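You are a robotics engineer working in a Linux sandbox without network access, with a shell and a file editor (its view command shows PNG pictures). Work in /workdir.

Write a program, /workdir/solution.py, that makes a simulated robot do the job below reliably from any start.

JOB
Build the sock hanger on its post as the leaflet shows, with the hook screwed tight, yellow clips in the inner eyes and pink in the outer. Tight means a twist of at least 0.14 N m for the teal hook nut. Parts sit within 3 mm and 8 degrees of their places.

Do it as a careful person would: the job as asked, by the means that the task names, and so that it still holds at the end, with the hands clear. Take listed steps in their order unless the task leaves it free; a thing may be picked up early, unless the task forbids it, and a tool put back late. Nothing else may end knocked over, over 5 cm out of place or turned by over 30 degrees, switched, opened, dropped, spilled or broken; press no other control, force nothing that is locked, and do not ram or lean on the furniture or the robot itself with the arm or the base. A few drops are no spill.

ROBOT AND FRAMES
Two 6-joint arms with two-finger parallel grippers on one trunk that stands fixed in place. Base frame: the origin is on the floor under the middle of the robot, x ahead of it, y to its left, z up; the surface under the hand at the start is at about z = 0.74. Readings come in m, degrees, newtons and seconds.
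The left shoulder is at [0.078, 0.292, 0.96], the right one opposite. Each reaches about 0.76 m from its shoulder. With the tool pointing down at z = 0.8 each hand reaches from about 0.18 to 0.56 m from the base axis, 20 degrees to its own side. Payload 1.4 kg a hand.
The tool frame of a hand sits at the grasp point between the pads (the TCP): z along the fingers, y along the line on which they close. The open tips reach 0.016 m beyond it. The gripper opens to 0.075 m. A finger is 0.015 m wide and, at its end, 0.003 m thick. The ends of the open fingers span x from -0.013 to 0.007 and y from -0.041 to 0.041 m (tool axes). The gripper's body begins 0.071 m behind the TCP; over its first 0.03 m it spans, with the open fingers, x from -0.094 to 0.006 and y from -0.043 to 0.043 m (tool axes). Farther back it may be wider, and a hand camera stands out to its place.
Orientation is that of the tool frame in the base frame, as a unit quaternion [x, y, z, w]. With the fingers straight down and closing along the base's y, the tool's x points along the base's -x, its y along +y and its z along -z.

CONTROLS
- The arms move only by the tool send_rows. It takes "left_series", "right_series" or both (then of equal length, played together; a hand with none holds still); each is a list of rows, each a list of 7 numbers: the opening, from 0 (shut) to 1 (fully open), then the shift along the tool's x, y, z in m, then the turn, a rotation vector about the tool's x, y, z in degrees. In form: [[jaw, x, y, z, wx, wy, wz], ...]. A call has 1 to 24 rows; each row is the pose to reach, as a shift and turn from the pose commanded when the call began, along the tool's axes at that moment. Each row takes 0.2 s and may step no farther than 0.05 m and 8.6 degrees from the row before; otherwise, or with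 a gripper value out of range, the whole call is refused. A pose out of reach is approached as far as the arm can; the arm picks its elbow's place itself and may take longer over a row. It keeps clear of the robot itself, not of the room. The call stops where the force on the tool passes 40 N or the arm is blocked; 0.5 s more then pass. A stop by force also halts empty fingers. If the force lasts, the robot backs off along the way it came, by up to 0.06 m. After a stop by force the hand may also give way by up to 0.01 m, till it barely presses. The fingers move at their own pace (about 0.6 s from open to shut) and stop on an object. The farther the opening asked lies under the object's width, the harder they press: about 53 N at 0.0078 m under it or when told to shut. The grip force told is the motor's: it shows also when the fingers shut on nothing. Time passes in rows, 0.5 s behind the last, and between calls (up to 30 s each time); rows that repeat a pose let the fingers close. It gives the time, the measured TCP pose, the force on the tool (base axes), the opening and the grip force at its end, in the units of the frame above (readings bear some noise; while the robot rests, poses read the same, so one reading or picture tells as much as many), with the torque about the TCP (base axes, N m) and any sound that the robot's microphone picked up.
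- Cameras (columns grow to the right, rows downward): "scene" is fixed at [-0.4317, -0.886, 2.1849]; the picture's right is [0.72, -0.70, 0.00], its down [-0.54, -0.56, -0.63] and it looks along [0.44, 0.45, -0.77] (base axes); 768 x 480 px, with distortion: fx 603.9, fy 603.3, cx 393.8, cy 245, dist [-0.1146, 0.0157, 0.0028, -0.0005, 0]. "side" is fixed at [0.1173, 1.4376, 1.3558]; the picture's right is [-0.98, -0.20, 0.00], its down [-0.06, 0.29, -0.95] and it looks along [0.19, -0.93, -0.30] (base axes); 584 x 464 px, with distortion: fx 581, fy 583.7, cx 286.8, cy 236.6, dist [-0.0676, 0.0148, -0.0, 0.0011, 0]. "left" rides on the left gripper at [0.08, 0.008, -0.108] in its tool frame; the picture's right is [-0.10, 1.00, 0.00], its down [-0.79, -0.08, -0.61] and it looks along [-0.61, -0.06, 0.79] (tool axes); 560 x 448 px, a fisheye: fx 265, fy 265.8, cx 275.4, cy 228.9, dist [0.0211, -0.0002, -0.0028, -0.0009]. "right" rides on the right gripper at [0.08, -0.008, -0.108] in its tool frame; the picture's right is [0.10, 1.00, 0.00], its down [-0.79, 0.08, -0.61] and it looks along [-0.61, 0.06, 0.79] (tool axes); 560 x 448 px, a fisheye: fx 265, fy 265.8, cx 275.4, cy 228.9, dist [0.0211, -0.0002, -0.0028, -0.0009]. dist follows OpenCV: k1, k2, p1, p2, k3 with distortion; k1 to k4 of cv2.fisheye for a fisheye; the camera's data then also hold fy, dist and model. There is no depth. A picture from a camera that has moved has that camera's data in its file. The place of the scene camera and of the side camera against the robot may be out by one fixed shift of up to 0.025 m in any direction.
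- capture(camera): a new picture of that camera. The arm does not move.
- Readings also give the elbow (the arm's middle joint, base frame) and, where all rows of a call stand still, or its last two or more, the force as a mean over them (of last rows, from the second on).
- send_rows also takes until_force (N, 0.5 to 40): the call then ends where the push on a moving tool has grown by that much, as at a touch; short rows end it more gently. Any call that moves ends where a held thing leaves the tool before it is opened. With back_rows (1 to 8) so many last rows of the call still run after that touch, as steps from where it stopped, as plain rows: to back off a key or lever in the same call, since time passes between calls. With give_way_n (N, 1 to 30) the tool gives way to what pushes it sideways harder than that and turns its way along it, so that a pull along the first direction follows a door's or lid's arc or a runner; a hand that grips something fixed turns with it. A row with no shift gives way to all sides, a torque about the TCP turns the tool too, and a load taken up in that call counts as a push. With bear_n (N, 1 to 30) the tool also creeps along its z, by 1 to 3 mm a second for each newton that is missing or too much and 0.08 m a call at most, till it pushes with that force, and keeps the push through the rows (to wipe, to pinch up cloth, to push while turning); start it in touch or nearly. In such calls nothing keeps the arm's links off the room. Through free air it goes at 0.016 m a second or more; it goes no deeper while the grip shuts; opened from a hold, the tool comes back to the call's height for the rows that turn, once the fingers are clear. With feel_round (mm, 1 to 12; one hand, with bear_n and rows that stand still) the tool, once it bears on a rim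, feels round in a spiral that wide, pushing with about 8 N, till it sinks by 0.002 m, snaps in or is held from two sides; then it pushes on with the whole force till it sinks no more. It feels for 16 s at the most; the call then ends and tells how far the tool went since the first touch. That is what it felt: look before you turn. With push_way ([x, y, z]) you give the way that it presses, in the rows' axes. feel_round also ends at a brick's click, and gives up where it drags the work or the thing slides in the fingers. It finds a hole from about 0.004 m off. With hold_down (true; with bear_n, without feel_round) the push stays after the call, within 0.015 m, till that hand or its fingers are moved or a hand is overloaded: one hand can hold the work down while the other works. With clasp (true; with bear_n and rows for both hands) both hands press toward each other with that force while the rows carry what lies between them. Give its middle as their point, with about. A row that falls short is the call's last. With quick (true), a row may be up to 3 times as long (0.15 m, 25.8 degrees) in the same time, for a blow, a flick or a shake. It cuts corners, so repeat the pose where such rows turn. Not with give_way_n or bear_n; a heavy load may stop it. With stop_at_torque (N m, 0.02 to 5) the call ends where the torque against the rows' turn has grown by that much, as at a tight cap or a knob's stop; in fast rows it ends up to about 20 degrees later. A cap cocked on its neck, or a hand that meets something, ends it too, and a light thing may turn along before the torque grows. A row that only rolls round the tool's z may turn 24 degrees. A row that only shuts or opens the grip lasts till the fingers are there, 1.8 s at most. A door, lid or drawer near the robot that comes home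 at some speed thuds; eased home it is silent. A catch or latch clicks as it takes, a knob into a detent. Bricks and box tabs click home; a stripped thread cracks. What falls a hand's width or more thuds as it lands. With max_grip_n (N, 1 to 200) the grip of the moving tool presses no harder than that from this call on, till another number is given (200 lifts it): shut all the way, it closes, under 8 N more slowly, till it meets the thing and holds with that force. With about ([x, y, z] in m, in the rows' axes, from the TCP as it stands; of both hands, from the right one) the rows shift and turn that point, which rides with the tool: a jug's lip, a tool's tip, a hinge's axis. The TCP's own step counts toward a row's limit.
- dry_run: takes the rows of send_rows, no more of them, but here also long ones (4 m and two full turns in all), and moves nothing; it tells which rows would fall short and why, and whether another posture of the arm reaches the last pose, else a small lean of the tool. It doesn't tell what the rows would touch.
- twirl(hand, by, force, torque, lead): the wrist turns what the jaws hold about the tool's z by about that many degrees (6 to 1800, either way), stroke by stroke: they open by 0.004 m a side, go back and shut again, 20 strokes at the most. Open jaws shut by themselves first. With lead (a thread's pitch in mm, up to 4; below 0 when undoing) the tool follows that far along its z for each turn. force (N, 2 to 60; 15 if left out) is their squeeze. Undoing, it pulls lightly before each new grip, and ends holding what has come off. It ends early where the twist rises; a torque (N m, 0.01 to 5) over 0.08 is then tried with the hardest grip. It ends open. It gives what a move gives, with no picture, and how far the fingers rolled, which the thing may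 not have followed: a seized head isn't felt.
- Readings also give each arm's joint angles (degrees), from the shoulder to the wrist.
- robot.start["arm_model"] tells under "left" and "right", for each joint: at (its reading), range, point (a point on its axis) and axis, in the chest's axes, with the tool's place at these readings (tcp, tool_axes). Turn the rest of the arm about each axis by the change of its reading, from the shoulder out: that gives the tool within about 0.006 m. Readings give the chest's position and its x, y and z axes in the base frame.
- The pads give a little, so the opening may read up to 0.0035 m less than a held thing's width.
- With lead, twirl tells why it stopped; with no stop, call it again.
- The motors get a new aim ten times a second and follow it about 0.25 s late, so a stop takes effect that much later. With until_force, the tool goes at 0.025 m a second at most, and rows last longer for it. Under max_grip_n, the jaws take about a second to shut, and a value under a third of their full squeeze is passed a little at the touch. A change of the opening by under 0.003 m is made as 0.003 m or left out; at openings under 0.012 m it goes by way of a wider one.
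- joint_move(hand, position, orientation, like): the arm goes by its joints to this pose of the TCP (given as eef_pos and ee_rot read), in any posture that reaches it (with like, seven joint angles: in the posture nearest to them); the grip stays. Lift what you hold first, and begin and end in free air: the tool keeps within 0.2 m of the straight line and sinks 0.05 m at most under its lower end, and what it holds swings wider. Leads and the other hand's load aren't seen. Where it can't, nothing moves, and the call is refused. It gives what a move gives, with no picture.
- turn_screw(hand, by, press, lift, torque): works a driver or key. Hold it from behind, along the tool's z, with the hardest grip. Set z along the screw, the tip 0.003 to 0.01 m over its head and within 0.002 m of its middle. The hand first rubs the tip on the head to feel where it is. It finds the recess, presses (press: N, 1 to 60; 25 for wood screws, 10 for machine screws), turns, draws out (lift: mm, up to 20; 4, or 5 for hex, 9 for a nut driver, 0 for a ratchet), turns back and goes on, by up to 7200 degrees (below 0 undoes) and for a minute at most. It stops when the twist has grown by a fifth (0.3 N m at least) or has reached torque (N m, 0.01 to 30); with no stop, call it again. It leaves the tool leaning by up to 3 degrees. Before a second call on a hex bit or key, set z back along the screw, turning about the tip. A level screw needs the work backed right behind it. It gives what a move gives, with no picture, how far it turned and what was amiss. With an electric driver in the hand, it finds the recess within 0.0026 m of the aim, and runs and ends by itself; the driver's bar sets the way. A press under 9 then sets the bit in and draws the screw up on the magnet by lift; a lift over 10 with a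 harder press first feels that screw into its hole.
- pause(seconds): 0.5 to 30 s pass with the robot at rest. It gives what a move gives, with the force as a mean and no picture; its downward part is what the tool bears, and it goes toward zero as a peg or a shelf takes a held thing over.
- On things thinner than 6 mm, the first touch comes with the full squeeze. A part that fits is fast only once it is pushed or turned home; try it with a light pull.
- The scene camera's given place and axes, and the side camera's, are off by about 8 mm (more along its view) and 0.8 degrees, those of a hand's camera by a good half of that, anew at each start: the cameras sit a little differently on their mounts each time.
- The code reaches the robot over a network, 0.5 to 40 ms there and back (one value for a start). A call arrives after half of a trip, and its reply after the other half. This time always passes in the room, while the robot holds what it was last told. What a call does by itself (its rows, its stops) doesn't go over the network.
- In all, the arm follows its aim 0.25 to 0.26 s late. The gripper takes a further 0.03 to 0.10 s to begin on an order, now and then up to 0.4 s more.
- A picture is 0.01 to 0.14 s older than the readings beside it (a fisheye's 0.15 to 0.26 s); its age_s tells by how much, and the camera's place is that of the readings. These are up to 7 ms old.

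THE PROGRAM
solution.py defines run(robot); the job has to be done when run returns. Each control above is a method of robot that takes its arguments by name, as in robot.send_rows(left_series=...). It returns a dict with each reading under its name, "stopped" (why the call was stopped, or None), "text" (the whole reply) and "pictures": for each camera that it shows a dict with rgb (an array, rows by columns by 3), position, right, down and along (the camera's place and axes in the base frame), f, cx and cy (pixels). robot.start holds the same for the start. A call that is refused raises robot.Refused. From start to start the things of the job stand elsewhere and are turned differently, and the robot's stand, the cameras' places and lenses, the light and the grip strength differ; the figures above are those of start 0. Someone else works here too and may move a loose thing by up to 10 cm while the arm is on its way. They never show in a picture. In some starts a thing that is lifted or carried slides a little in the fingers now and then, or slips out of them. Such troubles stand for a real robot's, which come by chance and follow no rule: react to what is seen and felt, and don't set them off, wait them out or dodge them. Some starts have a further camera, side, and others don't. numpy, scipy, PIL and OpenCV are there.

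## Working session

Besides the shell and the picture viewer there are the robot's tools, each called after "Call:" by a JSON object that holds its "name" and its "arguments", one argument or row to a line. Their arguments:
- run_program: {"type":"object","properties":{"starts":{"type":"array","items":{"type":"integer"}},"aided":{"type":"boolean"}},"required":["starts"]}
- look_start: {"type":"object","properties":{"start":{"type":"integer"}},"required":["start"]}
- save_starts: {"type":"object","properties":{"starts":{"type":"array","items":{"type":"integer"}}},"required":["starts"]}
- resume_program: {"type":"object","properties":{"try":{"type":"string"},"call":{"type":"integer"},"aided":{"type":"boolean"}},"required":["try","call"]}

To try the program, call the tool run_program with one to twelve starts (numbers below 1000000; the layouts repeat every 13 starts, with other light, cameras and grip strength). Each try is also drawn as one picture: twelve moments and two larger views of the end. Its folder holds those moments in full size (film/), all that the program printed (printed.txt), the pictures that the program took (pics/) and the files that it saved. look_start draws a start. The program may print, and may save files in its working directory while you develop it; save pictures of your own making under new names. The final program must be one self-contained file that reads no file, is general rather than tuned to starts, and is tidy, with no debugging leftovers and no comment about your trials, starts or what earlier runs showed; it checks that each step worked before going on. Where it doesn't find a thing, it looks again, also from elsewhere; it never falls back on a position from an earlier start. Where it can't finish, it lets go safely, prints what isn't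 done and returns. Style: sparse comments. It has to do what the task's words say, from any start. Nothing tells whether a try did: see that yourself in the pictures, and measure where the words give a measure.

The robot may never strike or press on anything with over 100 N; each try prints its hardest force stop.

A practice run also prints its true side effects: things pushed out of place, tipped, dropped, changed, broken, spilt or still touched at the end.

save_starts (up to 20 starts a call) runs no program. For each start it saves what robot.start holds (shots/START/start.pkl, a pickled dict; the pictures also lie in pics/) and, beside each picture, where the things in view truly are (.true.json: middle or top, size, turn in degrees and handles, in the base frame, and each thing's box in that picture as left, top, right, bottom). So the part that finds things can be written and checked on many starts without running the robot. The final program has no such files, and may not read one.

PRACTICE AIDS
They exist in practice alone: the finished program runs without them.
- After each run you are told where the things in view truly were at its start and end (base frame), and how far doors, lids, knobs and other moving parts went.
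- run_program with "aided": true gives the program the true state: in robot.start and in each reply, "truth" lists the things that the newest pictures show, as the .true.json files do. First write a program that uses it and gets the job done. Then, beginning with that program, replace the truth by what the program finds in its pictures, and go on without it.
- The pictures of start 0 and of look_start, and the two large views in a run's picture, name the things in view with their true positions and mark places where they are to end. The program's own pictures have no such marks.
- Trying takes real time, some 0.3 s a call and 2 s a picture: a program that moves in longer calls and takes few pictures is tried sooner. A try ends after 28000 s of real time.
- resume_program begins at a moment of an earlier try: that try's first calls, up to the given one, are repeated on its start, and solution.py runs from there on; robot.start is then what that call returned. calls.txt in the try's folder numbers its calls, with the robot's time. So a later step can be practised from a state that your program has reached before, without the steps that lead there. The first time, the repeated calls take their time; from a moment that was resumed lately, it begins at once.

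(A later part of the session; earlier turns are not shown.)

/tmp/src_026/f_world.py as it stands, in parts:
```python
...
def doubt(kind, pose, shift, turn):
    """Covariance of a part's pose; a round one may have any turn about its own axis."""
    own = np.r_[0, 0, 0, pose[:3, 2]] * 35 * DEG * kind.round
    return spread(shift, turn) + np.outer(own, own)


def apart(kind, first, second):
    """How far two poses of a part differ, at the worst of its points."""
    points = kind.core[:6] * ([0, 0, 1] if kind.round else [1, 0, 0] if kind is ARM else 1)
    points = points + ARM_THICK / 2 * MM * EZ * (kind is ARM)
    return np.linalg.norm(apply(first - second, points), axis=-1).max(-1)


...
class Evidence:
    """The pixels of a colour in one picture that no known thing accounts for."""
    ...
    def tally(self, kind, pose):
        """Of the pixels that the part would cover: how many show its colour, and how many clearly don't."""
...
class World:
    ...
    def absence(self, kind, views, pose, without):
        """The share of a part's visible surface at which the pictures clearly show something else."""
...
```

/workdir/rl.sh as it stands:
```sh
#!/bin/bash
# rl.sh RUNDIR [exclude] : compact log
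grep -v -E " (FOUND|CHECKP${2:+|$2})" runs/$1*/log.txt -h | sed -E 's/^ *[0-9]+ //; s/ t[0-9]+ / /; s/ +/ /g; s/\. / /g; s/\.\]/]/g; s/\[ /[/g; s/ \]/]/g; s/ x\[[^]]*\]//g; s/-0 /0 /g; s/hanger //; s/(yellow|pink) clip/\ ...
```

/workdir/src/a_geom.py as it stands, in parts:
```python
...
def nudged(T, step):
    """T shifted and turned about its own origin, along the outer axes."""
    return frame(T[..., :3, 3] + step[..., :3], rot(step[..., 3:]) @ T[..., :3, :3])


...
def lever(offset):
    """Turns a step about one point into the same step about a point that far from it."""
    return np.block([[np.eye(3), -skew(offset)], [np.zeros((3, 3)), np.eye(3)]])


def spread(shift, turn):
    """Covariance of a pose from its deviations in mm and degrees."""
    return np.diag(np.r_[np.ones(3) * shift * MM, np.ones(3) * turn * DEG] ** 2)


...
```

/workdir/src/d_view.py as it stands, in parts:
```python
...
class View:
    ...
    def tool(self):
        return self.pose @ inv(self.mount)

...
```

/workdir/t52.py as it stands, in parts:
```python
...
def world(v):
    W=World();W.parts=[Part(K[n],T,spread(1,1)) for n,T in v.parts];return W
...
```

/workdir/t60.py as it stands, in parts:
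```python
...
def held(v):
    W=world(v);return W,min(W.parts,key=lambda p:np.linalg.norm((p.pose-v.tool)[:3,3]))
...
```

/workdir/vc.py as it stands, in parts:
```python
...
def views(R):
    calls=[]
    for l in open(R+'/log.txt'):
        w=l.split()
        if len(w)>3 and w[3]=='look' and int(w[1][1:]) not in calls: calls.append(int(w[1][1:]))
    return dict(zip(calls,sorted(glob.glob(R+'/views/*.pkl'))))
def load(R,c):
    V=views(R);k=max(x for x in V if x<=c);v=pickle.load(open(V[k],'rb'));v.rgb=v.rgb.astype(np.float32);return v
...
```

```bash
cd /workdir; cat src/g_plan.py
```

```text
from f_world import *


# ---------------------------------------------------------------- planning

BACK = placed(0, 0, -30)
TOUCHING = 2.5 * MM


def surface(shape, count, keep=lambda points: points[:, 0] < 9):
    cloud = np.random.default_rng(0).uniform(shape.low, shape.high, (150000, 3))
    cloud = np.concatenate([shape.edges[:, 0], cloud[abs(shape.distance(cloud) + 0.4 * MM) < 0.4 * MM][:4000]])
    return thinned(cloud[keep(cloud)], count)


def hand_points():
    """Rows of a point on the hand, the side of the finger that it rides on, and the room that it needs."""
    camera = Shape([box(BLACK, (-20, 20), (-28, 28), (-36, 4), placed(80, 0, -108) @ spin(EY, -37 * DEG)),
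                    box(BLACK, (10, 80), (-25, 25), (-150, -112))])
    body = Shape([box(BLACK, (-94, 7), (-43, 43), (-110, -71)), box(BLACK, (-90, 7), (-22, 22), (-71, -55)),
                  box(BLACK, (-84, 0), (-42, 42), (-270, -110))])
    groups = [(surface(camera, 70), 0, 7), (surface(body, 200, lambda p: p[:, 2] > -0.112), 0, 2),
              (surface(body, 50, lambda p: p[:, 2] < -0.112), 0, 10)]
    z = np.arange(-71, 16, 1.5)
    _, front, pad, _, outer = (np.interp(z, FINGER[::-1, 0], column[::-1]) for column in FINGER.T)
    ridges = np.r_[np.c_[front, pad + 2, z][z < -9], np.c_[7.5 + 0 * z, outer, z][z < -9][::2]] * MM
    lip = np.c_[front, pad, z][z > -9] * MM
    for side, finger in FINGERS.items():
        groups += [(surface(finger, 60, lambda p: p[:, 2] > -0.01), side, 0), (lip * [1, side, 1], side, 0),
                   (surface(finger, 60, lambda p: p[:, 2] < -0.01), side, 3), (ridges * [1, side, 1], side, 3)]
    return np.array([[*point, side, room * MM] for points, side, room in groups for point in points])


HAND = hand_points()
TIPS = HAND[HAND[:, 2] > 11 * MM]
HAND_CORNERS = HAND[np.unique((HAND[:, :3] @ Rotation.random(300, 0).as_matrix()[:, 0].T).argmax(0))]


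def hand_cloud(width, points=HAND):
    return points[:, :3] + np.asarray(width)[..., None, None] / 2 * points[:, 3:4] * EY


class Grasps:
    """Ways to hold a kind of part: the tool's pose in the part's frame, the width there, and a cost."""

    DEPTHS = [(0, 2, 0.0), (1, 7, 0.2), (2, 10, 0.7), (3, 12.5, 1.5)]
    SPARES = [(14, 0), (7, 1)]

    def __init__(self, kind, pinches):
        rows = []
        for pinch, width, cost, swings in pinches:
            pinch = pinch @ spin(EY, math.pi - np.radians(swings))
            for x, z, shallow in self.DEPTHS[:3 if width > 20 and kind is not DISC else 4]:
                rows += [(pose, width * MM, (width + spare) * MM, cost + shallow + tight) for pose in pinch @ placed(-x, 0, -z)
                         for spare, tight in self.SPARES[:2 if kind in CLIPS else 1]]
        poses, widths, openings, costs = map(np.array, zip(*rows))

        def room(x, z, width):
            points = apply(poses @ placed(x, 0, z), hand_cloud(width))
            return kind.shape.distance(points.reshape(-1, 3)).reshape(len(poses), -1).min(1) / MM

        fits = (room(0, 0, widths) > -1.6) & np.all([room(0, z, openings) > 1.5 for z in (0, -15, -30)], axis=0)
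        costs += 2.0 * (np.minimum(room(-2, 1, widths), room(2, 1, widths)) < (-0.7 if kind is ARM else -1.6))
        self.poses, self.widths, self.openings, self.costs = poses[fits], widths[fits], openings[fits], costs[fits]


ABOVE, AROUND, SIDES = np.arange(-60, 61, 10), np.arange(-180, 180, 10), np.r_[-140:-39:20, 40:141:20]
PINCHES = {
    ARM: [(placed(x, 0, 5, turn), 14, cost, ABOVE) for turn in (0, math.pi) for x, cost in ((22, 0.2), (28, 0), (80, 1), (86, 1))],
    DISC: [(placed(0, 0, z), 57, cost, ABOVE) for z, cost in ((4, 0), (6, 1))],
    NUT: [(placed(0, 0, 9) @ turn, 27.6, 0.5, AROUND) for turn in turns(24)]
    + [(placed(0, 0, RING_HEIGHT + RING - 4) @ turn, 7, 0, ABOVE) for turn in turns(2)]
    + [(placed(0, 0, RING_HEIGHT, math.pi / 2) @ turn, 46.8, 2, AROUND) for turn in turns(2)]
    + [(placed(0, 0, RING_HEIGHT, math.pi / 2) @ spin(EX, angle * DEG) @ placed(0, RING, 0) @ turn, 8, 3, SIDES)
       for angle in range(-30, 181, 30) for turn in turns(2)],
    **{kind: [(placed(0, 0, z, math.pi / 2), width, cost, AROUND) for z, width, cost in ((7, 21.2, 0), (-27, 11, 2), (-47, 10, 3))]
       + [(placed(0, 0, z, math.pi / 2), 21.2, cost, ABOVE) for z, cost in ((9, 0), (10.5, 0.7))] for kind in CLIPS}}
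GRASPS = {kind: Grasps(kind, pinches) for kind, pinches in PINCHES.items()}
LAST_RESORTS = {
    ARM: [(placed(x, 0, 5) @ spin(EX, turn), width, 1) for x in (0, 10, 40, 70, 98)
          for turn, width in ((0, 14), (math.pi / 2, 10), (math.pi, 14), (-math.pi / 2, 10))]
    + [(placed(x, 0, 5) @ turn, 26, 2) for x in (INNER_EYE, OUTER_EYE) for turn in turns(2)],
    DISC: [(placed(18, 0, 4) @ spin(EX, turn), 8, 2) for turn in (math.pi / 2, -math.pi / 2)],
    NUT: [],
    **{kind: [(placed(0, 0, z), 13.5 + z / 12, 1) for z in range(-56, -15, 4)]
       + [(placed(0, 0, z), width, 0.5) for z, width in ((-6, 16.4), (3, 21.2), (10, 21.2))] for kind in CLIPS}}
ODD_PINCHES = {kind: [pinch[:3] for pinch in PINCHES[kind] + LAST_RESORTS[kind]] for kind in KINDS}


class Station:
    """A place for a part: its poses that come to the same, the way out, and the heights at which it has to go in."""

    def __init__(self, kind, pose, slide=np.zeros(3), cost=0.0, any_turn=False, entries=(), host=None):
        self.offset, self.cost, self.entries, self.host = pose, cost, entries, host
        pose = self.pose
        upright = abs(pose[2, 2]) > 0.6
        if kind.round and not upright:
            level = frame(pose[:3, 3], along(pose[:3, 2], np.cross(EZ, pose[:3, 2])))
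            self.poses = level @ kind.symmetries[[0, 1, 11, 12, 13, 23]]
        else:
            self.poses = pose @ (turns(24) if any_turn else kind.symmetries)
        self.slide = slide
        self.rise = slide + (72 if kind in CLIPS and upright else 28) * MM * EZ

    @property
    def pose(self):
        return self.host.face_up @ self.offset if self.host else self.offset


def stance_cost(arm, tools):
    """Low for a hand that points down with its joints well inside their limits."""
    read, true = arm.calibration.rough_joints(tools), arm.calibration.bent_joints(tools)
    room = np.minimum(slack(read), slack(true, TRUE_LIMITS)) / DEG
    cost = np.where(room > 2, (np.maximum(14 - room, 0) / 10) ** 2 + 2 * (1 + tools[..., 2, 2]), np.inf)
    cost += (np.maximum(50 - np.minimum(read[..., 2], true[..., 2] + 12 * DEG) / DEG, 0) / 18) ** 2
    near = np.isfinite(cost) & (tools[..., 0, 3] - arm.calibration.shoulder[0, 3] < 0.3)
    cost[near] += room_cost((trunk_room(forward(arm.hand, read[near])) - 4 * MM) / 3.5)
    return cost


def room_cost(room):
    return np.where(room > 0.6 * MM, 1.5 * (np.maximum(6 - room / MM, 0) / 5) ** 2, np.inf)


def squeeze_cost(room):
    return (np.maximum(3.5 - room / MM, 0) / 1.5) ** 2


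def minimise(judge, bounds, count, tries, rng, kept=20):
    """Tries random numbers, then ones ever nearer to the best; judge gives their costs and a result."""
    low, high, scale = np.transpose(bounds)
    numbers = rng.uniform(low, high, (count, len(low)))
    for scatter in (8, 6, 4, 2, 1):
        best = numbers[np.argsort(judge(numbers)[0])[:kept]]
        jitter = rng.normal(size=(tries, len(low))) * scatter * scale
        numbers = np.clip(np.r_[best, best[rng.integers(kept, size=tries)] + jitter], low, high)
    return judge(numbers)[1]


def spurned_cost(arm, tools, spurned):
    """Steers away from grasps that have failed."""
    return sum(3 * ((abs(tools - tool)[:, :3, :3].max((1, 2)) < 0.3) & (np.linalg.norm((tools - tool)[:, :3, 3], axis=1) < 15 * MM))
               for other, tool in spurned if other is arm)


Step = namedtuple("Step", "arm tool hold width opening way_out target cost")


class Planner:
    STEP_COST = 5

    def __init__(self, world, arms):
        self.world, self.arms, self.spurned = world, arms, []

    def room(self, tools, width, without=None, far=8 * MM, points=HAND):
        distances = self.world.distance(apply(tools, hand_cloud(width, points)), without, far + 10 * MM)
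        return np.minimum((distances - points[:, 4]).min(-1), far)

    def part_room(self, part, poses, far=15 * MM):
        return self.world.distance(apply(poses, part.kind.skin), part, far).min(-1)

    def exits(self, part):
        """Straight up if that is free; otherwise slides out from under what covers the part."""
        kind = part.kind
        straight = Station(kind, part.pose)
        least = min(self.part_room(part, part.pose), 0) - 0.7 * MM

        def free(station):
            way = np.concatenate([np.linspace(0 * EZ, station.slide, 8), np.linspace(station.slide, station.slide + 84 * MM * EZ, 13)])
            room = self.part_room(part, shifted(part.pose, way))
            return room.min() > least and room[-10:].min() > 3 * MM

        if apart(kind, np.concatenate([kind.stows, PLACES[kind]]), part.pose).min() < 8 * MM or free(straight):
            return [straight]
        found = []
        for way in turns(16)[:, :3, 0]:
            slides = (Station(kind, part.pose, (length * way + 2 * EZ) * MM, length / 40) for length in range(15, 110, 15))
            found += itertools.islice(filter(free, slides), 1)
        return found or [straight]

    def vacant(self, part, poses):
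        rivals = CLIPS if part.kind in CLIPS else [part.kind]
        others = np.array([p.centre for p in self.world.parts if p is not part and p.kind in rivals] + [np.zeros(3)])
        return [i for i, pose in enumerate(poses) if np.linalg.norm(others - apply(pose, part.kind.centre), axis=1).min() > 22 * MM]

    def stows(self, part):
        """Free places in the racks, on the rails and on the pegs; those near a part that lies loose cost more."""
        kind = part.kind
        entries = {ARM: (), DISC: (8,), NUT: (11,)}.get(kind, ENTRIES[kind])
        lying = np.array([p.centre for p in self.world.parts if p is not part and p.centre[2] < 0.775] + [np.zeros(3)])
        poses = kind.stows[self.vacant(part, kind.stows)]
        crowding = np.exp(-(np.linalg.norm(poses[:, None, :3, 3] - lying, axis=-1) / 0.09) ** 2).sum(1) * (kind in CLIPS)
        return [Station(kind, pose, cost=4 * cost, any_turn=kind is NUT, entries=entries) for pose, cost in zip(poses, crowding)
                if kind is not ARM or self.part_room(part, shifted(pose, 4 * MM * EZ)) > 3 * MM]

    def rests(self, part):
        """Free spots on the mat."""
        kind = part.kind
        lying = kind.rests[:1] if kind.round else kind.rests
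        lying = (turns(1 if kind is DISC else 12)[:, None] @ lying).reshape(-1, 4, 4)
        lying = shifted(lying, -apply(lying, kind.centre[None])[:, 0] * [1, 1, 0])
        poses = np.concatenate([placed(x, y, MAT_TOP) @ lying for x in range(-125, 90, 50) for y in range(-140, 380, 65)])
        skin = apply(poses, kind.skin[:70])
        on_mat = on_board(skin, -5 * MM).all(1)
        poses, skin = poses[on_mat], skin[on_mat]
        skin[..., 2] = np.maximum(skin[..., 2], (MAT_TOP + 9) * MM)
        free = np.ones(len(poses), bool)
        for lift in np.arange(0, 76, 15) * MM:
            free &= self.world.distance(skin + lift * EZ, part, 10 * MM).min(1) > 8 * MM
        return [Station(kind, pose, cost=0.5) for pose in poses[free]]

    def visit_room(self, part, tools, widths, openings, slides, rises):
        """Room round the open hand as it comes in, and round the shut one on the part's way out."""
        stages = [(tools @ placed(0, 0, -back), openings) for back in (0, 8, 18, 30)]
        stages += [(shifted(tools, slides + (rises - slides) * share), widths) for share in np.arange(7) / 6]
        stages += [(shifted(tools, slides * share), widths) for share in np.arange(5) / 5 if np.any(slides)]
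        room = np.full(len(tools), np.inf)
        for poses, width in stages:
            left = room > -2 * MM
            room[left] = np.minimum(room[left], self.room(poses[left], (width + 0 * left)[left], part))
        return room

    def visit_cost(self, arm, tools, rises):
        return (stance_cost(arm, tools) + stance_cost(arm, shifted(tools, rises))
                + stance_cost(arm, tools @ BACK)) / 3

    def first_step(self, part, goals):
        """The first move of the cheapest chain of grasps that brings a part to one of the goals, or None."""
        exits = self.exits(part)
        step = self.cheapest(part, exits, goals, [])
        if step is None or step.cost > 2.4 * self.STEP_COST:
            stops = [s for s in self.stows(part) + self.rests(part) if apart(part.kind, s.pose, part.pose) > 10 * MM]
            step = self.cheapest(part, exits, goals, stops) or step
        return step

    def cheapest(self, part, exits, goals, stops):
        """Shortest path over visits (a station, a hand and a grasp); only promising ones are checked for room."""
        grasps, stations = GRASPS[part.kind], exits + goals + stops
        count = len(grasps.poses)
        visits = []
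        for s, station in enumerate(stations):
            rows = (station.poses[:, None, 2:3] @ grasps.poses)[:, :, 0]
            heights = np.einsum("vgi,gpi->vgp", rows[..., :3], hand_cloud(grasps.openings, HAND_CORNERS))
            floor = (MAT_TOP if station.pose[2, 3] > 0.757 or s >= len(exits) else TABLE_TOP) * MM
            room = (heights - HAND_CORNERS[:, 4]).min(-1) + rows[..., 3] - floor
            v, g = np.nonzero((room > 0.6 * MM) & (rows[..., 2] < 0.1))
            tools, room = station.poses[v] @ grasps.poses[g], room[v, g]
            if station.pose[2, 2] > 0.6:
                room[tools[:, 2, 3] < station.pose[2, 3]] = 0
            if station.entries or s < len(exits):
                for width in (grasps.widths[g], grasps.openings[g]):
                    left = room > 0.6 * MM
                    room[left] = np.minimum(room[left], self.room(tools[left], width[left], part, 6 * MM, TIPS))
            visits.append([column[room > 0.6 * MM] for column in (np.full(len(g), s), g, tools, room)])
        place, grasp, tools, room = map(np.concatenate, zip(*visits))
        slides, rises, extra = (np.array([getattr(s, name) for s in stations])[place] for name in ("slide", "rise", "cost"))
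        base = np.array([self.visit_cost(arm, tools, rises) + extra + spurned_cost(arm, tools, self.spurned) for arm in self.arms])
        hand, visit = np.nonzero(np.isfinite(base))
        base, grip, at = base[hand, visit], hand * count + grasp[visit], place[visit]
        grip_cost = np.tile(grasps.costs, 2) + self.STEP_COST
        checked = np.zeros(len(room), bool)

        def least(index, values, size):
            result = np.full(size, np.inf)
            np.minimum.at(result, index, values)
            return result

        def spread_from(first, last, cost):
            resting_cost = np.full(len(stations), np.inf)
            for _ in range(3):
                resting_cost[first:last] = 0
                holding_cost = least(grip, resting_cost[at] + cost, 2 * count)
                resting_cost = least(at, (holding_cost + grip_cost)[grip] + cost, len(stations))
            resting_cost[first:last] = 0
            return resting_cost, holding_cost

        def through(cost):
            come, come_held = spread_from(0, len(exits), cost)
            go, go_held = spread_from(len(exits), len(exits) + len(goals), cost)
            cost = cost + grip_cost[grip]
            return cost + come[at] + go_held[grip], cost + come_held[grip] + go[at], go

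        for _ in range(60):
            cost = base + room_cost(room[visit])
            total = np.minimum(*through(cost)[:2])
            known = np.where(checked[visit], cost, np.inf)
            picks, _, go = through(known)
            picks = np.where(at < len(exits), picks, np.inf)
            if picks.min(initial=np.inf) <= total.min(initial=np.inf) + 0.3:
                break
            total[checked[visit]] = np.inf
            batch = np.argsort(total)[:120]
            batch = np.unique(visit[batch[np.isfinite(total[batch])]])
            room[batch] = self.visit_room(part, tools[batch], grasps.widths[grasp[batch]], grasps.openings[grasp[batch]],
                                          slides[batch], rises[batch])
            checked[batch] = True
        if not np.isfinite(picks).any():
            return None
        pick = picks.argmin()
        put = np.where((grip == grip[pick]) & (at >= len(exits)), known + go[at], np.inf).argmin()
        g, source = grasp[visit[pick]], stations[at[pick]]
        way_out = [np.r_[shift, 0, 0, 0] for shift in (source.slide, source.rise) if shift.any()]
        tool = tools[visit[pick]]
        hold = inv(tool) @ part.pose if part.kind in CLIPS else inv(grasps.poses[g])
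        return Step(self.arms[hand[pick]], tool, hold, grasps.widths[g], grasps.openings[g], way_out, stations[at[put]], picks[pick])

    def odd_pinches(self, part, numbers, most=3000):
        """Costs and steps for pinches given by their number, spin, swing, skew, depth and play."""
        choice, spins, swings, skews, depths, plays = numbers.T
        places, widths, costs = (np.array(column)[choice.astype(int)] for column in zip(*ODD_PINCHES[part.kind]))
        pads = part.pose @ spin(EZ, spins * part.kind.round) @ places @ spin(EY, swings)
        swivels = frame(pads[:, :3, 3]) @ spin(EZ, skews) @ frame(-pads[:, :3, 3])
        floor = np.where(on_board(pads[:, :3, 3], 10 * MM), MAT_TOP, TABLE_TOP) * MM
        tips = swivels @ pads
        tips[:, 2, 3] = np.maximum(tips[:, 2, 3], floor + 4.5 * MM)
        tips = tips @ placed(-1.5, 0, -16)
        heights = apply(tips, hand_cloud(widths * MM / np.cos(skews) + plays, HAND_CORNERS))[..., 2] - HAND_CORNERS[:, 4]
        depths = np.minimum((heights.min(1) - floor - 0.5 * MM) / np.maximum(-tips[:, 2, 2], 0.1), depths)
        tools = tips @ frame(np.outer(depths, EZ))
        holds = inv(tools) @ swivels @ part.pose
        stances = np.array([stance_cost(arm, tools) + spurned_cost(arm, tools, self.spurned) for arm in self.arms])
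        costs = (costs + stances.min(0) + (skews / (22 * DEG)) ** 2 + (pads[:, 2, 1] / 0.3) ** 2
                 + (np.maximum(7 - depths / MM, 0) / 3) ** 2 + ((10 - plays / MM) / 4) ** 2)
        k = np.nonzero(np.isfinite(costs) & (pads[:, 2, 2] < -0.25) & (abs(pads[:, 2, 1]) < 0.55) & (depths > 2 * MM))[0][:most]
        x, y, z = np.moveaxis(apply(inv(tools[k]) @ part.pose, part.kind.skin) / MM, -1, 0)
        between = (z < 18) & (x < 9.5) & (x > np.interp(-z, -FINGER[:, 0], FINGER[:, 1]) - 2.5)
        low, high = np.where(between, y, 0).min(1) * MM, np.where(between, y, 0).max(1) * MM
        tools[k] = tools[k] @ frame(np.outer((low + high) / 2, EY))
        openings, room = plays.copy(), np.full(len(tools), -np.inf)
        openings[k] += high - low
        shanks = HAND[HAND[:, 2] < 8 * MM]
        room[k] = np.min([self.room(tools[k], openings[k], part, points=shanks),
                          self.room(tools[k], widths[k] * MM, part, points=shanks[::4]),
                          self.room(tools[k], openings[k], part, points=TIPS) + 4 * MM], axis=0)
        costs = np.where(openings < OPENING, costs + squeeze_cost(room), np.inf)
        best = costs.argmin()
        return costs, Step(self.arms[stances[:, best].argmin()], tools[best], holds[best], widths[best] * MM, openings[best],
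                           None, None, costs[best])

    def odd_step(self, part):
        """A step that only brings a part out into the open, for where no proper grasp has room; or None."""
        steps = []
        for askew in (10, 30, 50, 65) * 3:
            bounds = [(0, len(ODD_PINCHES[part.kind]) - 0.1, 0.1), (-9, 9, DEG), (-9, 9, DEG), (-askew * DEG, askew * DEG, DEG),
                      (3 * MM, 12 * MM, 0.3 * MM), (4.5 * MM, 10 * MM, 0.3 * MM)]
            step = minimise(lambda numbers: self.odd_pinches(part, numbers), bounds, 50000, 400, self.world.rng)
            room = self.room(step.tool @ frame(np.outer(np.arange(0, -33, -4) * MM, EZ)), step.opening, part).min()
            if room > -TOUCHING and step.cost + stance_cost(step.arm, step.tool @ BACK) < min([99] + [s.cost for s in steps]):
                bounds = [(4 * MM, 30 * MM, MM)] + [(0, 1, 0.03)] * 2 + [(-0.07, 0.07, 1.5 * MM)] * 2 + [(-0.35, 0.35, 0.7 * DEG)] * 3
                steps += filter(None, [minimise(lambda numbers: self.ways_out(part, step, numbers), bounds, 400, 80, self.world.rng)])
                log("odd", desc(step.tool), "%.1f room %.1f" % (step.cost, room / MM), [round(s.cost, 1) for s in steps])  # dbg
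            if steps and askew == 65:
                break
        return min(steps, key=lambda step: step.cost, default=None)

    def ways_out(self, part, step, numbers):
        """Costs of ways that lift a part a little, draw it aside and raise it; and the step with the best, if that is clear."""
        lifts, leans, aside = numbers[:, :1], numbers[:, 1:3], np.insert(numbers[:, 3:], 2, 0, axis=1)
        ups = np.r_[EZ, 0, 0, 0] - leans[..., None] * np.r_[EZ + step.tool[:3, 2], 0, 0, 0]
        corners = np.cumsum(np.stack([lifts * ups[:, 0], aside, 0.08 * ups[:, 1]], axis=1), axis=1)
        shares = np.array([np.interp(np.r_[-0.5:1.01:0.25, 1.1:2:0.13], range(-1, 3), row) for row in np.eye(4)[1:]]).T
        tools = nudged(step.tool, (shares @ corners).reshape(-1, 6)).reshape(len(numbers), -1, 4, 4)
        costs = stance_cost(step.arm, tools).mean(1) + np.linalg.norm(aside * [25, 25, 0, 3, 3, 2], axis=1)
        k = np.isfinite(costs)
        leeway = np.where(np.arange(len(shares)) < 4, 2 * MM - min(self.part_room(part, step.tool @ step.hold), 0), 0)
        rooms = np.full((2, len(numbers)), -np.inf)
        rooms[0, k] = (self.part_room(part, tools[k] @ step.hold) + leeway).min(1)
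        rooms[1, k] = self.room(tools[k], step.width, part, points=HAND[::2]).min(1)
        costs += squeeze_cost(rooms).sum(0) / 2 + leeway[0] / (2 * MM)
        best = costs.argmin()
        clear = rooms[:, best].min() > -TOUCHING
        return costs, step._replace(way_out=list(corners[best]), cost=step.cost + costs[best]) if clear else None

    def landing(self, arm, count=20000):
        """A tool pose that lays the held part on a free spot of the mat, as flat as the hold allows; or None."""
        part, rng = arm.held, self.world.rng
        tools = tool_pose(rng.uniform([-0.14, -0.17, 0], [0.1, 0.38, 0], (count, 3)), rng.uniform(-2.4, 2.4, count),
                          rng.uniform(-0.6, 1.3, count), rng.normal(0, 0.25, count))
        skin = apply(tools @ arm.hold, part.kind.skin[:80])
        hand = apply(tools, hand_cloud(arm.opening, HAND_CORNERS))[..., 2] - HAND_CORNERS[:, 4]
        rise = (MAT_TOP + 1.5) * MM - np.minimum(skin[..., 2].min(1), hand.min(1))
        tools[:, 2, 3] += rise
        poses = tools @ arm.hold
        centres = apply(poses, part.kind.centre[None])[:, 0]
        outward = unit((centres - arm.calibration.shoulder[:3, 3]) * [1, 1, 0])
        cost = self.visit_cost(arm, tools, 40 * MM * EZ) + centres[:, 2] / (2 * MM) + (poses[:, :3, 2] * outward).sum(1)
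        cost += np.linalg.norm(centres - part.centre, axis=1) / 0.15
        cost[~on_board(skin, -10 * MM).all(1)] = np.inf
        best = np.argsort(cost)[:min(400, np.isfinite(cost).sum())]
        flat = skin[best, :30] * [1, 1, 0]
        near = [self.world.distance(flat + (MAT_TOP + height) * MM * EZ, part, height * MM).min(1) / MM for height in (10, 45)]
        cost = cost[best] + np.where(near[0] > 8, (45 - near[1]) / 8, np.inf)
        best, cost = best[np.argsort(cost)[:40]], np.sort(cost)[:40]
        cost += room_cost(self.visit_room(part, tools[best], arm.width, arm.opening, np.zeros(3), 40 * MM * EZ))
        return tools[best[cost.argmin()]] if np.isfinite(cost).any() else None

    def best_pose(self, arm, station):
        """Of a station's poses, the one that suits the way the part is held; None if none does."""
        part = arm.held
        poses = station.pose @ turns(72) if part.kind.round else station.poses
        tools = poses @ inv(arm.hold)
        cost = self.visit_cost(arm, tools, station.rise)
        best = np.argsort(cost)[:min(40, np.isfinite(cost).sum())]
        if not len(best):
            return None
        tools = shifted(tools[best], 2 * MM * EZ)
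        cost = cost[best] + room_cost(self.visit_room(part, tools, arm.width, arm.opening, station.slide, station.rise) + MM)
        return poses[best[cost.argmin()]] if np.isfinite(cost.min()) else None

    def path_room(self, arm, joints):
        tools = arm.calibration.tool(arm.q, arm.way) @ inv(forward(arm.hand, arm.q + arm.calibration.state[6:12]))
        tools = tools @ forward(arm.hand, joints + arm.calibration.state[6:12])
        room = self.room(tools, arm.width, arm.held, 14 * MM)
        room = np.minimum(room, trunk_room(forward(arm.hand, joints)))
        return np.minimum(room, self.part_room(arm.held, tools @ arm.hold)) if arm.held else room

    def route(self, arm, goal):
        """Corners of a path among the joints that keeps the hand and its load clear, or None."""
        rng, ends = self.world.rng, np.array([arm.q, goal])
        rooms, spots = self.path_room(arm, ends), forward(arm.hand, ends)[:, :3, 3]

        def moved(q, shift):
            return arm.calibration.bounded(inverse(arm.hand, shifted(forward(arm.hand, q), np.asarray(shift) * MM)))

        def clear(corners):
            joints = np.concatenate([np.linspace(a, b, 2 + int(np.linalg.norm((b - a) * [0.5, 0.5, 0.4, 0.25, 0.2, 0.1]) / (8 * MM)))
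                                     for a, b in zip(corners, corners[1:])])
            gone = np.linalg.norm(forward(arm.hand, joints)[:, None, :3, 3] - spots, axis=-1)
            need = np.minimum((rooms - 1.5 * MM + gone * margin / 60).min(1), margin * MM)
            return all((self.path_room(arm, joints[i::3]) > need[i::3]).all() for i in range(min(3, len(joints))))

        def climbs(q):
            ways = [[q, moved(q, height * EZ)] for height in (25, 50, 80, 120, 180)]
            for aside in rng.normal([0, 0, 10], [35, 35, 10], (tries, 3)):
                ways.append([q, moved(q, aside), moved(q, aside + rng.normal([-10, 0, 130], [25, 25, 40]))])
            return [[q]] + list(itertools.islice(filter(clear, ways), 8))

        for margin, tries in ((12, 0), (12, 40), (5, 100)):
            if clear(ends):
                return [goal]
            paths = [first + last[::-1] for first, last in itertools.product(climbs(arm.q), climbs(goal))]
            for path in sorted(paths, key=lambda path: np.linalg.norm(np.diff(path, axis=0), axis=1).sum()):
                if clear(path):
                    return path[1:]
        return None

    def lowered(self, arm):
        """The tool's pose straight below, where the hand or its load is about to touch."""
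        tools = shifted(arm.tool, np.outer(np.arange(0, -200, -2) * MM, EZ))
        room = np.minimum(self.room(tools, arm.opening, arm.held), self.part_room(arm.held, tools @ arm.hold))
        return tools[np.argmax(room < min(room[0] - 0.5 * MM, MM))]

    def viewpoint(self, arms, points, before, lowest, reach=0.22):
        """An arm and its joints for a clear view of the points, from another side than the views before."""
        rng, middle, count = self.world.rng, points.mean(0), 1500
        options = []
        for arm in arms:
            tools = tool_pose(np.zeros(3), rng.uniform(-2, 2, count), rng.uniform(-0.4, 0.9, count), rng.normal(0, 0.3, count))
            cameras = tools @ arm.mount
            sight = cameras[:, :3, :3] @ unit(np.array([0, -0.3, 1]))
            distance = reach * rng.uniform(0.85, 1.7, count)
            eyes = middle - sight * distance[:, None]
            tools[:, :3, 3] = eyes - cameras[:, :3, 3]
            cost = stance_cost(arm, tools) + 3 * distance / reach + 8 * np.maximum(sight[:, 2] + 0.7, 0)
            cost[tools[:, 2, 3] < lowest] = np.inf
            for view in before:
                cost += 6 * np.exp((sight @ unit(middle - view.pose[:3, 3]) - 1) / 0.08)
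            best = np.argsort(cost)[:min(50, np.isfinite(cost).sum())]
            scene = Scene(self.world.items())
            for i in best[self.room(tools[best], OPENING, far=25 * MM) > 20 * MM] if len(best) else ():
                seen = scene.cast(eyes[i], unit(points - eyes[i]))[0] > np.linalg.norm(points - eyes[i], axis=1) - 3 * MM
                options.append((cost[i] - 5 * seen.mean(), arm, tools[i]))
        _, arm, tool = min(options, key=lambda option: option[0], default=(0, None, None))
        return arm, arm and arm.calibration.joints(tool, arm.way)
```

```bash
cd /workdir; ./rl.sh 027_start154 "look" | grep -E "^c(5[6-9][0-9]|6[0-1][0-9]) " | head -90; cat t60.py; cat t52.py
```

```text
c561 cf yellow 1.00 60 abs 0.00 [0.1 0.1 -0.1 -0.3 0.2 5.2]
c561 TRUTH [54 51 868] yaw 6 tilt 0 m-t [-0.2 0.5 -0.4]
c561 cf arm 0.90 79 abs 0.00 [0.3 -0.1 -0.5 -0.3 -0.6 0]
c561 line 60 [-0.2 0.4 1] [0.3 0.4]
c563 cf yellow 0.98 56 abs 0.00 [0.3 0.2 -0.3 0 -0.7 4.2]
c563 TRUTH [54 50 854] yaw 6 tilt 1 m-t [0.3 1.6 -0.4]
c563 cf arm 0.89 70 abs 0.00 [0.2 0.3 -0.5 -0.1 -0.3 0.1]
c563 line 46 [1 0.5 1.1] [0.8 -0.8]
c565 cf yellow 0.94 31 abs 0.00 [-0.3 -0.1 0.1 -0.7 -0.1 -1.4]
c565 TRUTH [55 51 820] yaw 7 tilt 1 m-t [-0.3 0.3 -0.6]
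c565 cf arm 0.99 67 abs 0.00 [0.6 0.2 -0.6 0.1 -0.2 0.1]
c565 line 10 [1 -0.2 2.8] [-0.6 0.6]
c568 cf yellow 0.97 34 abs 0.00 [-0.3 -0.1 0.1 -0.6 -0.1 7.6]
c568 TRUTH [55 51 817] yaw 7 tilt 1 m-t [-0.4 0.9 -0.1]
c568 cf arm 0.98 64 abs 0.00 [0.7 0.3 -0.7 0.2 -0.1 0.1]
c568 line 10 [0.5 0 0.4] [0.1 -0.2]
c570 cf yellow 0.96 48 abs 0.00 [-0.6 -0.2 0.3 -0.5 -0.2 2.3]
c570 TRUTH [54 51 804] yaw 7 tilt 1 m-t [0 0.9 0.2]
c570 seat [-0.1 0 0.2 0.1 -0.1 -0] [-0.3 0.1 1.5]
c573 cf yellow 0.95 58 abs 0.00 [0.2 -0.3 -0.4 0.7 0.8 1.7]
c573 TRUTH [54 51 804] yaw 7 tilt 0 m-t [-0.3 0.7 0]
c579 cf yellow 1.00 84 abs 0.00 [-0.1 0.5 -0.7 -0.2 -0.3 -7.1]
c579 TRUTH [-55 -52 804] yaw 9 tilt 0 m-t [0.4 0.6 0]
c579 cf yellow 0.98 106 abs 0.00 [-0.2 1.1 0.1 -0.2 0.3 10.5]
c579 TRUTH [-51 54 804] yaw 130 tilt 0 m-t [-0.2 0.3 0.1]
c579 cf yellow 0.97 116 abs 0.00 [-0.4 -0.4 -0.6 1.6 -0.8 -6.9]
c579 TRUTH [53 -54 804] yaw -68 tilt 0 m-t [-0.6 -0.2 -0]
c579 cf yellow 0.93 87 abs 0.00 [0.4 0.1 -0.2 -0.3 0.1 -2.9]
c579 TRUTH [54 51 804] yaw 7 tilt 0 m-t [0 0.6 0]
c579 STEP pink [-94.9 -259 817.1] z[0 0 1] right at [-93 -259 838] tilt 0 head 15 c6.7 [-93.5 97 826.8] z[-0.01 0 1]
c582 cf pink 1.00 43 abs 0.00 [0.7 -0.8 0 0.3 -0.5 3]
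c584 cf pink 1.00 48 abs 0.00 [0.1 0 -0.2 0.1 0 -4.2]
c586 grip 19.9 of 21.2 miss [-0.8 -0.4 -0.4]
c588 cf pink 0.85 45 abs 0.00 [0.4 0.1 0.2 -0.1 -0.2 6.2]
c588 TRUTH [-94 -260 867] yaw 4 tilt 0 m-t [0.5 0.7 0.2]
c591 cf pink 0.75 33 abs 0.00 [0.2 -0.2 0.4 -0.5 -0.8 -4.7]
c591 cf pink 0.67 29 abs 0.00 [-0.2 0.1 1.5 -0.8 -0.4 -2.1]
c591 TRUTH [-91 93 876] yaw -60 tilt 1 m-t [-0.1 0.1 0.9]
c593 cf pink 0.83 39 abs 0.00 [0.3 -0.3 0.3 -0.4 -0.8 13.8]
c593 TRUTH [-93 98 866] yaw -60 tilt 2 m-t [0.1 -0.1 -0.1]
c593 cf arm 0.90 54 abs 0.00 [-0.1 -0.1 0.1 -0.1 -0.1 -0.1]
c593 line 60 [0.2 1 -0.3] [0.3 0.1]
c595 cf pink 0.71 29 abs 0.00 [0.4 -0.6 0.3 -2.2 -1.4 2.8]
c595 cf pink 0.94 44 abs 0.00 [0.4 -0.4 1.3 -5.9 -5.8 2.7]
c595 SLID [-0.5 0.1 -1.3 -0.8 -8.2 -0.1]
c595 TRUTH [-93 97 851] yaw -60 tilt 1 m-t [2.6 -2.1 2.1]
c595 cf arm 0.94 63 abs 0.00 [0.1 -0.2 0.1 -0.2 -0.1 -0.1]
c595 line 46 [4.7 -4.1 1.3] [-5.1 -5.3]
c598 cf pink 0.74 37 abs 0.00 [-0.7 0.9 0.8 5.6 3.9 -9.9]
c598 cf pink 0.78 39 abs 0.00 [-0.4 0.5 -0.1 5.7 4.2 -11.7]
c598 TRUTH [-95 101 875] yaw -70 tilt 8 m-t [0 0.1 2]
c600 cf pink 0.72 34 abs 0.00 [0.3 0 -0.7 3.5 -4.7 -39.2]
c600 cf pink 0.74 28 abs 0.00 [-0.6 0.6 0.5 3.2 0 -10.4]
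c600 TRUTH [-91 96 876] yaw -66 tilt 2 m-t [2.9 -2.9 1]
c602 cf pink 0.82 36 abs 0.00 [-0.2 0.2 0.1 0 -0.4 -7.1]
c602 TRUTH [-95 102 875] yaw -70 tilt 9 m-t [1.1 -2.3 1.2]
c604 cf pink 0.77 36 abs 0.00 [-0.2 0.4 0 2.7 1.2 2.4]
c604 cf pink 0.79 30 abs 0.00 [-0.4 0.5 1.2 -0.6 -1.2 12.8]
c604 TRUTH [-97 102 864] yaw -70 tilt 9 m-t [0.5 -1.2 1]
c604 cf arm 0.82 36 abs 0.05 [0 -0.1 0 -0.1 -0.1 0]
c604 line 60 [-2.6 2.2 -0.8] [2.6 1.8]
c607 cf pink 0.95 40 abs 0.00 [-0.2 0.2 -0.1 0.6 -0.6 -8.7]
c607 TRUTH [-96 102 866] yaw -70 tilt 5 m-t [1.6 -2.9 1.6]
c607 cf arm 0.91 49 abs 0.02 [0.1 -0.3 0 0 -0.1 0.1]
c607 line 60 [1.6 -2.3 1.8] [-2.4 -1.4]
c610 cf pink 0.83 35 abs 0.00 [-0.2 0.1 0.3 0.3 0 -5.2]
c610 TRUTH [-97 100 864] yaw -70 tilt 8 m-t [1.9 -2.9 1.5]
c610 cf arm 0.86 44 abs 0.02 [0.1 0 0 -0.1 -0.1 -0]
c610 line 60 [-0.3 -2.9 -0.2] [-0.1 0.3]
c611 BOARD MOVED [-1 0 -5] 0.0
c612 cf pink 1.00 34 abs 0.00 [-0.2 0.2 0.3 -0.1 -0.5 -1.5]
c612 TRUTH [-96 102 855] yaw -71 tilt 8 m-t [1.7 -3.2 2.2]
c612 cf arm 0.58 33 abs 0.09 [-0.6 0.5 -0.6 -0.1 0 0.4]
c612 line 46 [2.3 -1.1 5.6] [0 -0.7]
c613 BOARD MOVED [-8 2 26] 0.0
c614 BOARD MOVED [-2 -1 -4] 0.0
c615 cf pink 0.95 41 abs 0.00 [0.4 -0.2 -0.1 -1.3 -1.5 15.4]
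c615 TRUTH [-81 106 853] yaw -70 tilt 12 m-t [-8.5 -1.2 1.4]
c615 cf arm 0.12 6 abs 0.26 [0 0 -0.1 0 0 -0]
c615 MISHAP the arm is not where it was
c616 BOARD MOVED [0 -6 0] 0.0
"""t60.py RUN refcall calls...: held part drawn with the hold of refcall (top) and the hold of that time, refitted (bottom)"""
from t52 import *
R=glob.glob('/workdir/runs/'+sys.argv[1])[0]
def held(v):
    W=world(v);return W,min(W.parts,key=lambda p:np.linalg.norm((p.pose-v.tool)[:3,3]))
v=load(R,int(sys.argv[2]));W,p=held(v);H0=inv(v.tool)@p.pose;top=[];bot=[]
for c in sys.argv[3:]:
    v=load(R,int(c));W,p=held(v)
    for L,T in ((top,v.tool@H0),(bot,p.pose)):
        f=W.fit(p.kind,[v],T,doubt(p.kind,T,.5,.5),p,spans=(6,3));print(c,'%.2f'%f.share,f.count,gap(f.pose,T)/U,(inv(v.tool)@f.pose)[:3,2].round(2))
        L.append(hits(W,v,p.kind,f.pose,p,4,86))
mont(top+bot,'v/a.png',len(top),1)
"""fit nearest part & show hits: t52.py RUN:call[:kind] ..."""
from vc import *
from j_build import *
import mock
K=mock.kinds();ims=[]
def world(v):
    W=World();W.parts=[Part(K[n],T,spread(1,1)) for n,T in v.parts];return W
def hits(W,v,kind,pose,p,scale=5,size=72):
    o=Outline(v,W.scene(v,[(kind.shape,pose)],p),[0],3,300);off,tr=o.matches(np.zeros(len(o.pixels)),1)
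    im=cv2.resize(np.uint8(v.rgb[...,::-1]),None,fx=scale,fy=scale,interpolation=cv2.INTER_CUBIC)
    for px,n,d,t in zip(o.pixels,o.normal,off,tr):
        c=(0,160,0) if t>0 and abs(d)<1.2 else (0,0,255) if t>0 else (255,0,0)
        cv2.circle(im,tuple(int(round(x)) for x in (px+.5)*scale-.5),1,c,-1)
        if t>0: cv2.line(im,tuple(int(round(x)) for x in (px+.5)*scale-.5),tuple(int(round(x)) for x in (px+n*d+.5)*scale-.5),c,1)
    c=(v.project(apply(pose,(kind.shape.low+kind.shape.high)/2))*scale).astype(int);s=size*scale//2;im=np.pad(im,((s,s),(s,s),(0,0)));c=np.clip(c,0,[im.shape[1]-2*s,im.shape[0]-2*s])
    return im[c[1]:c[1]+2*s,c[0]:c[0]+2*s]
if __name__=='__main__':
  for a in sys.argv[1:]:
    r,c,*k=a.split(':');R=glob.glob('/workdir/runs/'+r)[0];v=load(R,int(c));W=world(v)
    p=min([p for p in W.parts if not k or k[0] in p.kind.name],key=lambda p:np.linalg.norm((p.pose-v.tool)[:3,3]))
    f=W.fit(p.kind,[v],p.pose,doubt(p.kind,p.pose,1.2,1.2),p,spans=(12,6,3));print(a,p.kind.name,'%.2f'%f.share,f.count,gap(f.pose,p.pose)/U,'abs %.2f'%W.absence(p.kind,[v],f.pose,p))
    ims.append(hits(W,v,p.kind,f.pose,p,3,155))
  mont(ims,'v/a.png',3,1)
```

```bash
cd /workdir; for r in runs/02[3-7]_*; do echo "== $r"; grep -h -A1 SLID $r/log.txt | grep -v '^--' | sed -E 's/^ *[0-9]+ //; s/ +/ /g' | cut -c1-150; done; cat vc.py | head -40; cat t59.py; python3 - <<'E'
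import json,glob
f=glob.glob('/workdir/shots/13/pics/*scene*.true.json')[0]
d=json.load(open(f))
for t in (d if isinstance(d,list) else d['things']):
    if 'hub' in t['name'] or 'post' in t['name']: print(t)
E
```

```text
== runs/023_start3
== runs/023_start4
c189 t398 SLID [-0.3 -0.2 1.8 0.3 2.1 -0.6]
c189 t398 TRUTH [ -95. -258. 795.] yaw 12.0 tilt 1 mine-true [ 0.2 -2.1 -0.4]
c278 t546 SLID [ 1.8 -0.8 0.3 -2.9 -12.7 -3.9]
c278 t546 TRUTH [ -49. -253. 818.] yaw 74.0 tilt 68 mine-true [ 0. -0.1 -0.8]
== runs/023_start7
c460 t754 SLID [-1.1 0.1 0.8 -1.7 -8.3 -0.1]
c460 t754 TRUTH [ 51. -56. 849.] yaw 80.0 tilt 2 mine-true [-0.2 -3.4 0.9]
c730 t1126 SLID [ -0.7 -0.3 -1.5 -2.2 -12.3 -0.2]
c730 t1126 TRUTH [ -97. -204. 840.] yaw 74.0 tilt 1 mine-true [-1. -3.6 2. ]
== runs/023_start9
c55 t119 SLID [-0.7 -0. 0.3 0.2 -3. 0.2]
c55 t119 TRUTH [ -96. -259. 854.] yaw 121.0 tilt 0 mine-true [-1.9 -0.5 -0.3]
c65 t128 SLID [-0.2 -0.1 -0.5 -0.3 -2.3 -0.4]
c65 t128 TRUTH [ -96. -258. 806.] yaw 121.0 tilt 2 mine-true [-2.2 -1.1 -0.4]
c68 t132 SLID [ 0.5 -0.2 -0.3 0.2 0.8 0.3]
c68 t132 TRUTH [ -93. -258. 807.] yaw 121.0 tilt 5 mine-true [-2.4 -0.4 -0.2]
c70 t133 SLID [ 0.3 0.2 -0.1 -0.6 0.9 -0.8]
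c70 t133 TRUTH [ -93. -259. 796.] yaw 121.0 tilt 5 mine-true [-1.3 -0.5 1.7]
c92 t171 SLID [ 1. 0.7 3.9 -0.5 5.8 -1.2]
c92 t171 TRUTH [ -33. -246. 848.] yaw 41.0 tilt 84 mine-true [-0.2 1. -1.8]
== runs/024_start3
== runs/025_start3
== runs/026_start132
== runs/026_start135
c165 t260 SLID [ 0.8 0.1 -3. 0.8 11.3 0.3]
c165 t260 TRUTH [-75. 311. 782.] yaw 0.0 tilt 11 mine-true [-0.2 -0.3 -0.3]
c343 t496 SLID [-5.7 0.3 6.9 -0. -6.8 0. ]
c343 t496 TRUTH [ -3. 0. 887.] yaw 97.0 tilt 1 mine-true [5.8 1.9 2.1]
c381 t530 SLID [-0.4 0. 0.3 0.3 2.3 0.3]
c381 t530 TRUTH [ -4. -3. 888.] yaw 97.0 tilt 4 mine-true [7.3 2.2 1.6]
== runs/026_start136
== runs/026_start138
c52 t118 SLID [-0.3 -1.2 3.1 2.6 9.4 6.1]
c52 t118 TRUTH [ -65. -250. 837.] yaw 158.0 tilt 72 mine-true [-0.3 -0.3 1.5]
c77 t156 SLID [ 5.2 0.3 -1. -2.8 16. -4.3]
c77 t156 TRUTH [ -96. -257. 863.] yaw 109.0 tilt 1 mine-true [7.8 2.2 3.7]
c172 t320 SLID [-0.7 1.3 0.6 3.6 1. 9.3]
c172 t320 TRUTH [ 78. -268. 844.] yaw 57.0 tilt 75 mine-true [0.2 0.4 0.7]
c430 t674 SLID [-12.6 1.1 -3. 3.4 -4.2 -8.5]
c430 t674 TRUTH [-36. 432. 779.] yaw -81.0 tilt 98 mine-true [ 1.5 1.8 -1.3]
== runs/027_start144
== runs/027_start145
c459 t755 SLID [ 6.8 -0.5 -3.1 -4.9 -10.5 -2.8]
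c459 t755 TRUTH [ 0. 0. 892.] yaw 0.0 tilt 10 mine-true [ 0.5 0. -0.3]
c679 t1115 SLID [-1.2 0. 2.3 0.1 0.8 -0.1]
c679 t1115 TRUTH [ 53. 51. 820.] yaw 171.0 tilt 1 mine-true [ 1. 1.2 -0.3]
== runs/027_start149
== runs/027_start154
c595 t932 SLID [-0.5 0.1 -1.3 -0.8 -8.2 -0.1]
c595 t932 TRUTH [-93. 97. 851.] yaw -60.0 tilt 1 mine-true [ 2.6 -2.1 2.1]
"""vc.py RUNDIR scale mode call... : views by call number; mode: p plain, f full, t/w/y/k masks"""
from u import *
from f_world import *
def views(R):
    calls=[]
    for l in open(R+'/log.txt'):
        w=l.split()
        if len(w)>3 and w[3]=='look' and int(w[1][1:]) not in calls: calls.append(int(w[1][1:]))
    return dict(zip(calls,sorted(glob.glob(R+'/views/*.pkl'))))
def load(R,c):
    V=views(R);k=max(x for x in V if x<=c);v=pickle.load(open(V[k],'rb'));v.rgb=v.rgb.astype(np.float32);return v
if __name__=='__main__':
    R=glob.glob('/workdir/runs/%s*'%sys.argv[1])[0];sc=float(sys.argv[2]);mode=sys.argv[3];ims=[]
    for c in sys.argv[4:]:
        v=load(R,int(c));im=v.rgb.astype(np.uint8)
        for m,col in (('t',TEAL),('w',WHITE),('y',YELLOW),('k',PINK)):
            if m in mode:
                cs,_=cv2.findContours(np.uint8(v.mask(col)),cv2.RETR_LIST,cv2.CHAIN_APPROX_NONE);im=np.ascontiguousarray(im);cv2.drawContours(im,cs,-1,(255,0,0),1)
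        im=im[:,:,::-1] if 'f' in mode else im[40:340,110:450,::-1]
        im=cv2.resize(np.ascontiguousarray(im),None,fx=sc,fy=sc,interpolation=cv2.INTER_CUBIC);cv2.putText(im,c,(5,20),0,.6,(0,255,255),2);ims.append(im)
    mont(ims,'/workdir/v/a.png',min(len(ims),int(1420/ims[0].shape[1])),1)
"""benchmark of fits over saved views: t59.py gain"""
from t52 import *
import d_view,collections
gain=float(sys.argv[1])
old=d_view.tint
def tint(rgb):
    return old(rgb+gain*np.maximum(rgb-195,0)**2)
d_view.tint=tint
for R in sorted(glob.glob('runs/02[3-6]*')):
    V=sorted(glob.glob(R+'/views/*.pkl'));S=collections.defaultdict(list)
    for f in V[12::max(1,len(V)//45)]:
        v=pickle.load(open(f,'rb'));v.rgb=v.rgb.astype(np.float32);W=world(v)
        if not W.parts or not hasattr(v,'casts'): continue
        p=min(W.parts,key=lambda p:np.linalg.norm(p.centre-v.tool[:3,3]))
        if np.linalg.norm(p.centre-v.tool[:3,3])>.06: continue
        f=W.fit(p.kind,[v],p.pose,doubt(p.kind,p.pose,1.2,1.2),p,spans=(12,6,3));S[p.kind.name[:4]].append((f.share,W.absence(p.kind,[v],f.pose,p)))
        o=Outline(v,W.scene(v),[0,1],3);off,tr=o.matches(np.zeros(len(o.pixels)),1);S['board'].append((((tr>0)&(abs(off)<1.2)).mean(),0))
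    print(R[5:],' '.join('%s %.2f/%.2f'%(k,np.mean(s,0)[0],np.percentile(s,10,axis=0)[0]) for k,s in sorted(S.items())),flush=True)
{'name': 'hanger hub', 'centre': [0.425, -0.16, 0.82], 'size': [0.058, 0.058, 0.054], 'yaw': -90.0, 'tilt': 0, 'foot_top_z': [0.793, 0.847], 'box': [448, 237, 460, 241]}grep: runs/025_start3/log.txt: No such file or directory
```

```bash
cd /workdir; cat > t61.py <<'E'
"""collect views with a held part whose logged pose agreed with the truth -> /tmp/held.pkl"""
from t52 import *
import re
out=[]
for R in sorted(glob.glob('runs/02[67]_*')):
    V=views(R);L=open(R+'/log.txt').read().split('\n');holding=False
    for i,l in enumerate(L):
        w=l.split()
        if len(w)<4: continue
        if w[3]=='grip': holding=True
        if w[3] in('seat','MISHAP','CHECKPOINT','STEP'): holding=False
        if holding and w[3]=='TRUTH':
            c=int(w[1][1:]);e=np.array(re.findall(r'-?\d+\.?\d*',l.split('mine-true')[1]),float)
            if c in V and np.linalg.norm(e)<2.0 and 'SLID' not in L[i-1]:
                out.append((R,c,V[c]))
print(len(out));pickle.dump(out,open('/tmp/held.pkl','wb'))
E
python3 t61.py; cat > t62.py <<'E'
"""both stages of the hold fit, with and without a made-up slide; dumps features"""
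from t52 import *
rng=np.random.default_rng(int(sys.argv[1]));H=pickle.load(open('/tmp/held.pkl','rb'))[int(sys.argv[1])::2];res=[]
t0=time.time()
for R,c,f in H:
    v=pickle.load(open(f,'rb'));v.rgb=v.rgb.astype(np.float32);W=world(v)
    p=min(W.parts,key=lambda p:np.linalg.norm(p.centre-v.tool[:3,3]));k=p.kind
    true=W.fit(k,[v],p.pose,doubt(k,p.pose,.8,.8),p,spans=(6,3)).pose
    E=Evidence(W,v,k.colour,p)
    for slide in (0,1):
        d=np.r_[rng.normal(size=3)*[.7,.2,.7]*MM,rng.normal(size=3)*[.5,1,.5]*DEG]
        if slide: d+=np.r_[rng.normal(size=3)*[3,0,3]*MM,rng.normal(size=3)*[1.5,9,1.5]*DEG]
        pose=v.tool@nudged(np.eye(4),d)@inv(v.tool)@true
        to_board=lever(pose[:3,3]-v.tool[:3,3])@np.kron(np.eye(2),v.tool[:3,:3]);row=[]
        for shift,turn,span in (((1.2,0.4,1.2),(1.2,2.2,1.2),10),((5,0.6,5),(4,12,4),30)):
            cover=to_board@spread(shift,turn)@to_board.T+doubt(k,pose,0,0)
            fit=W.fit(k,[v],pose,cover,p,spans=(span,6,3))
            row.append((fit.share,fit.count,fit.total,W.absence(k,[v],fit.pose,p),*E.tally(k,fit.pose),apart(k,fit.pose,true)/MM))
        res.append((R,c,k.name,slide,apart(k,pose,true)/MM,np.array(row)))
    if time.time()-t0>520: break
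pickle.dump(res,open('/tmp/res%s.pkl'%sys.argv[1],'wb'));print(len(res)/2,len(H))
E
export OMP_NUM_THREADS=1; python3 t62.py 0 & python3 t62.py 1; wait
```

```text
566
283.0 283
283.0 283
```

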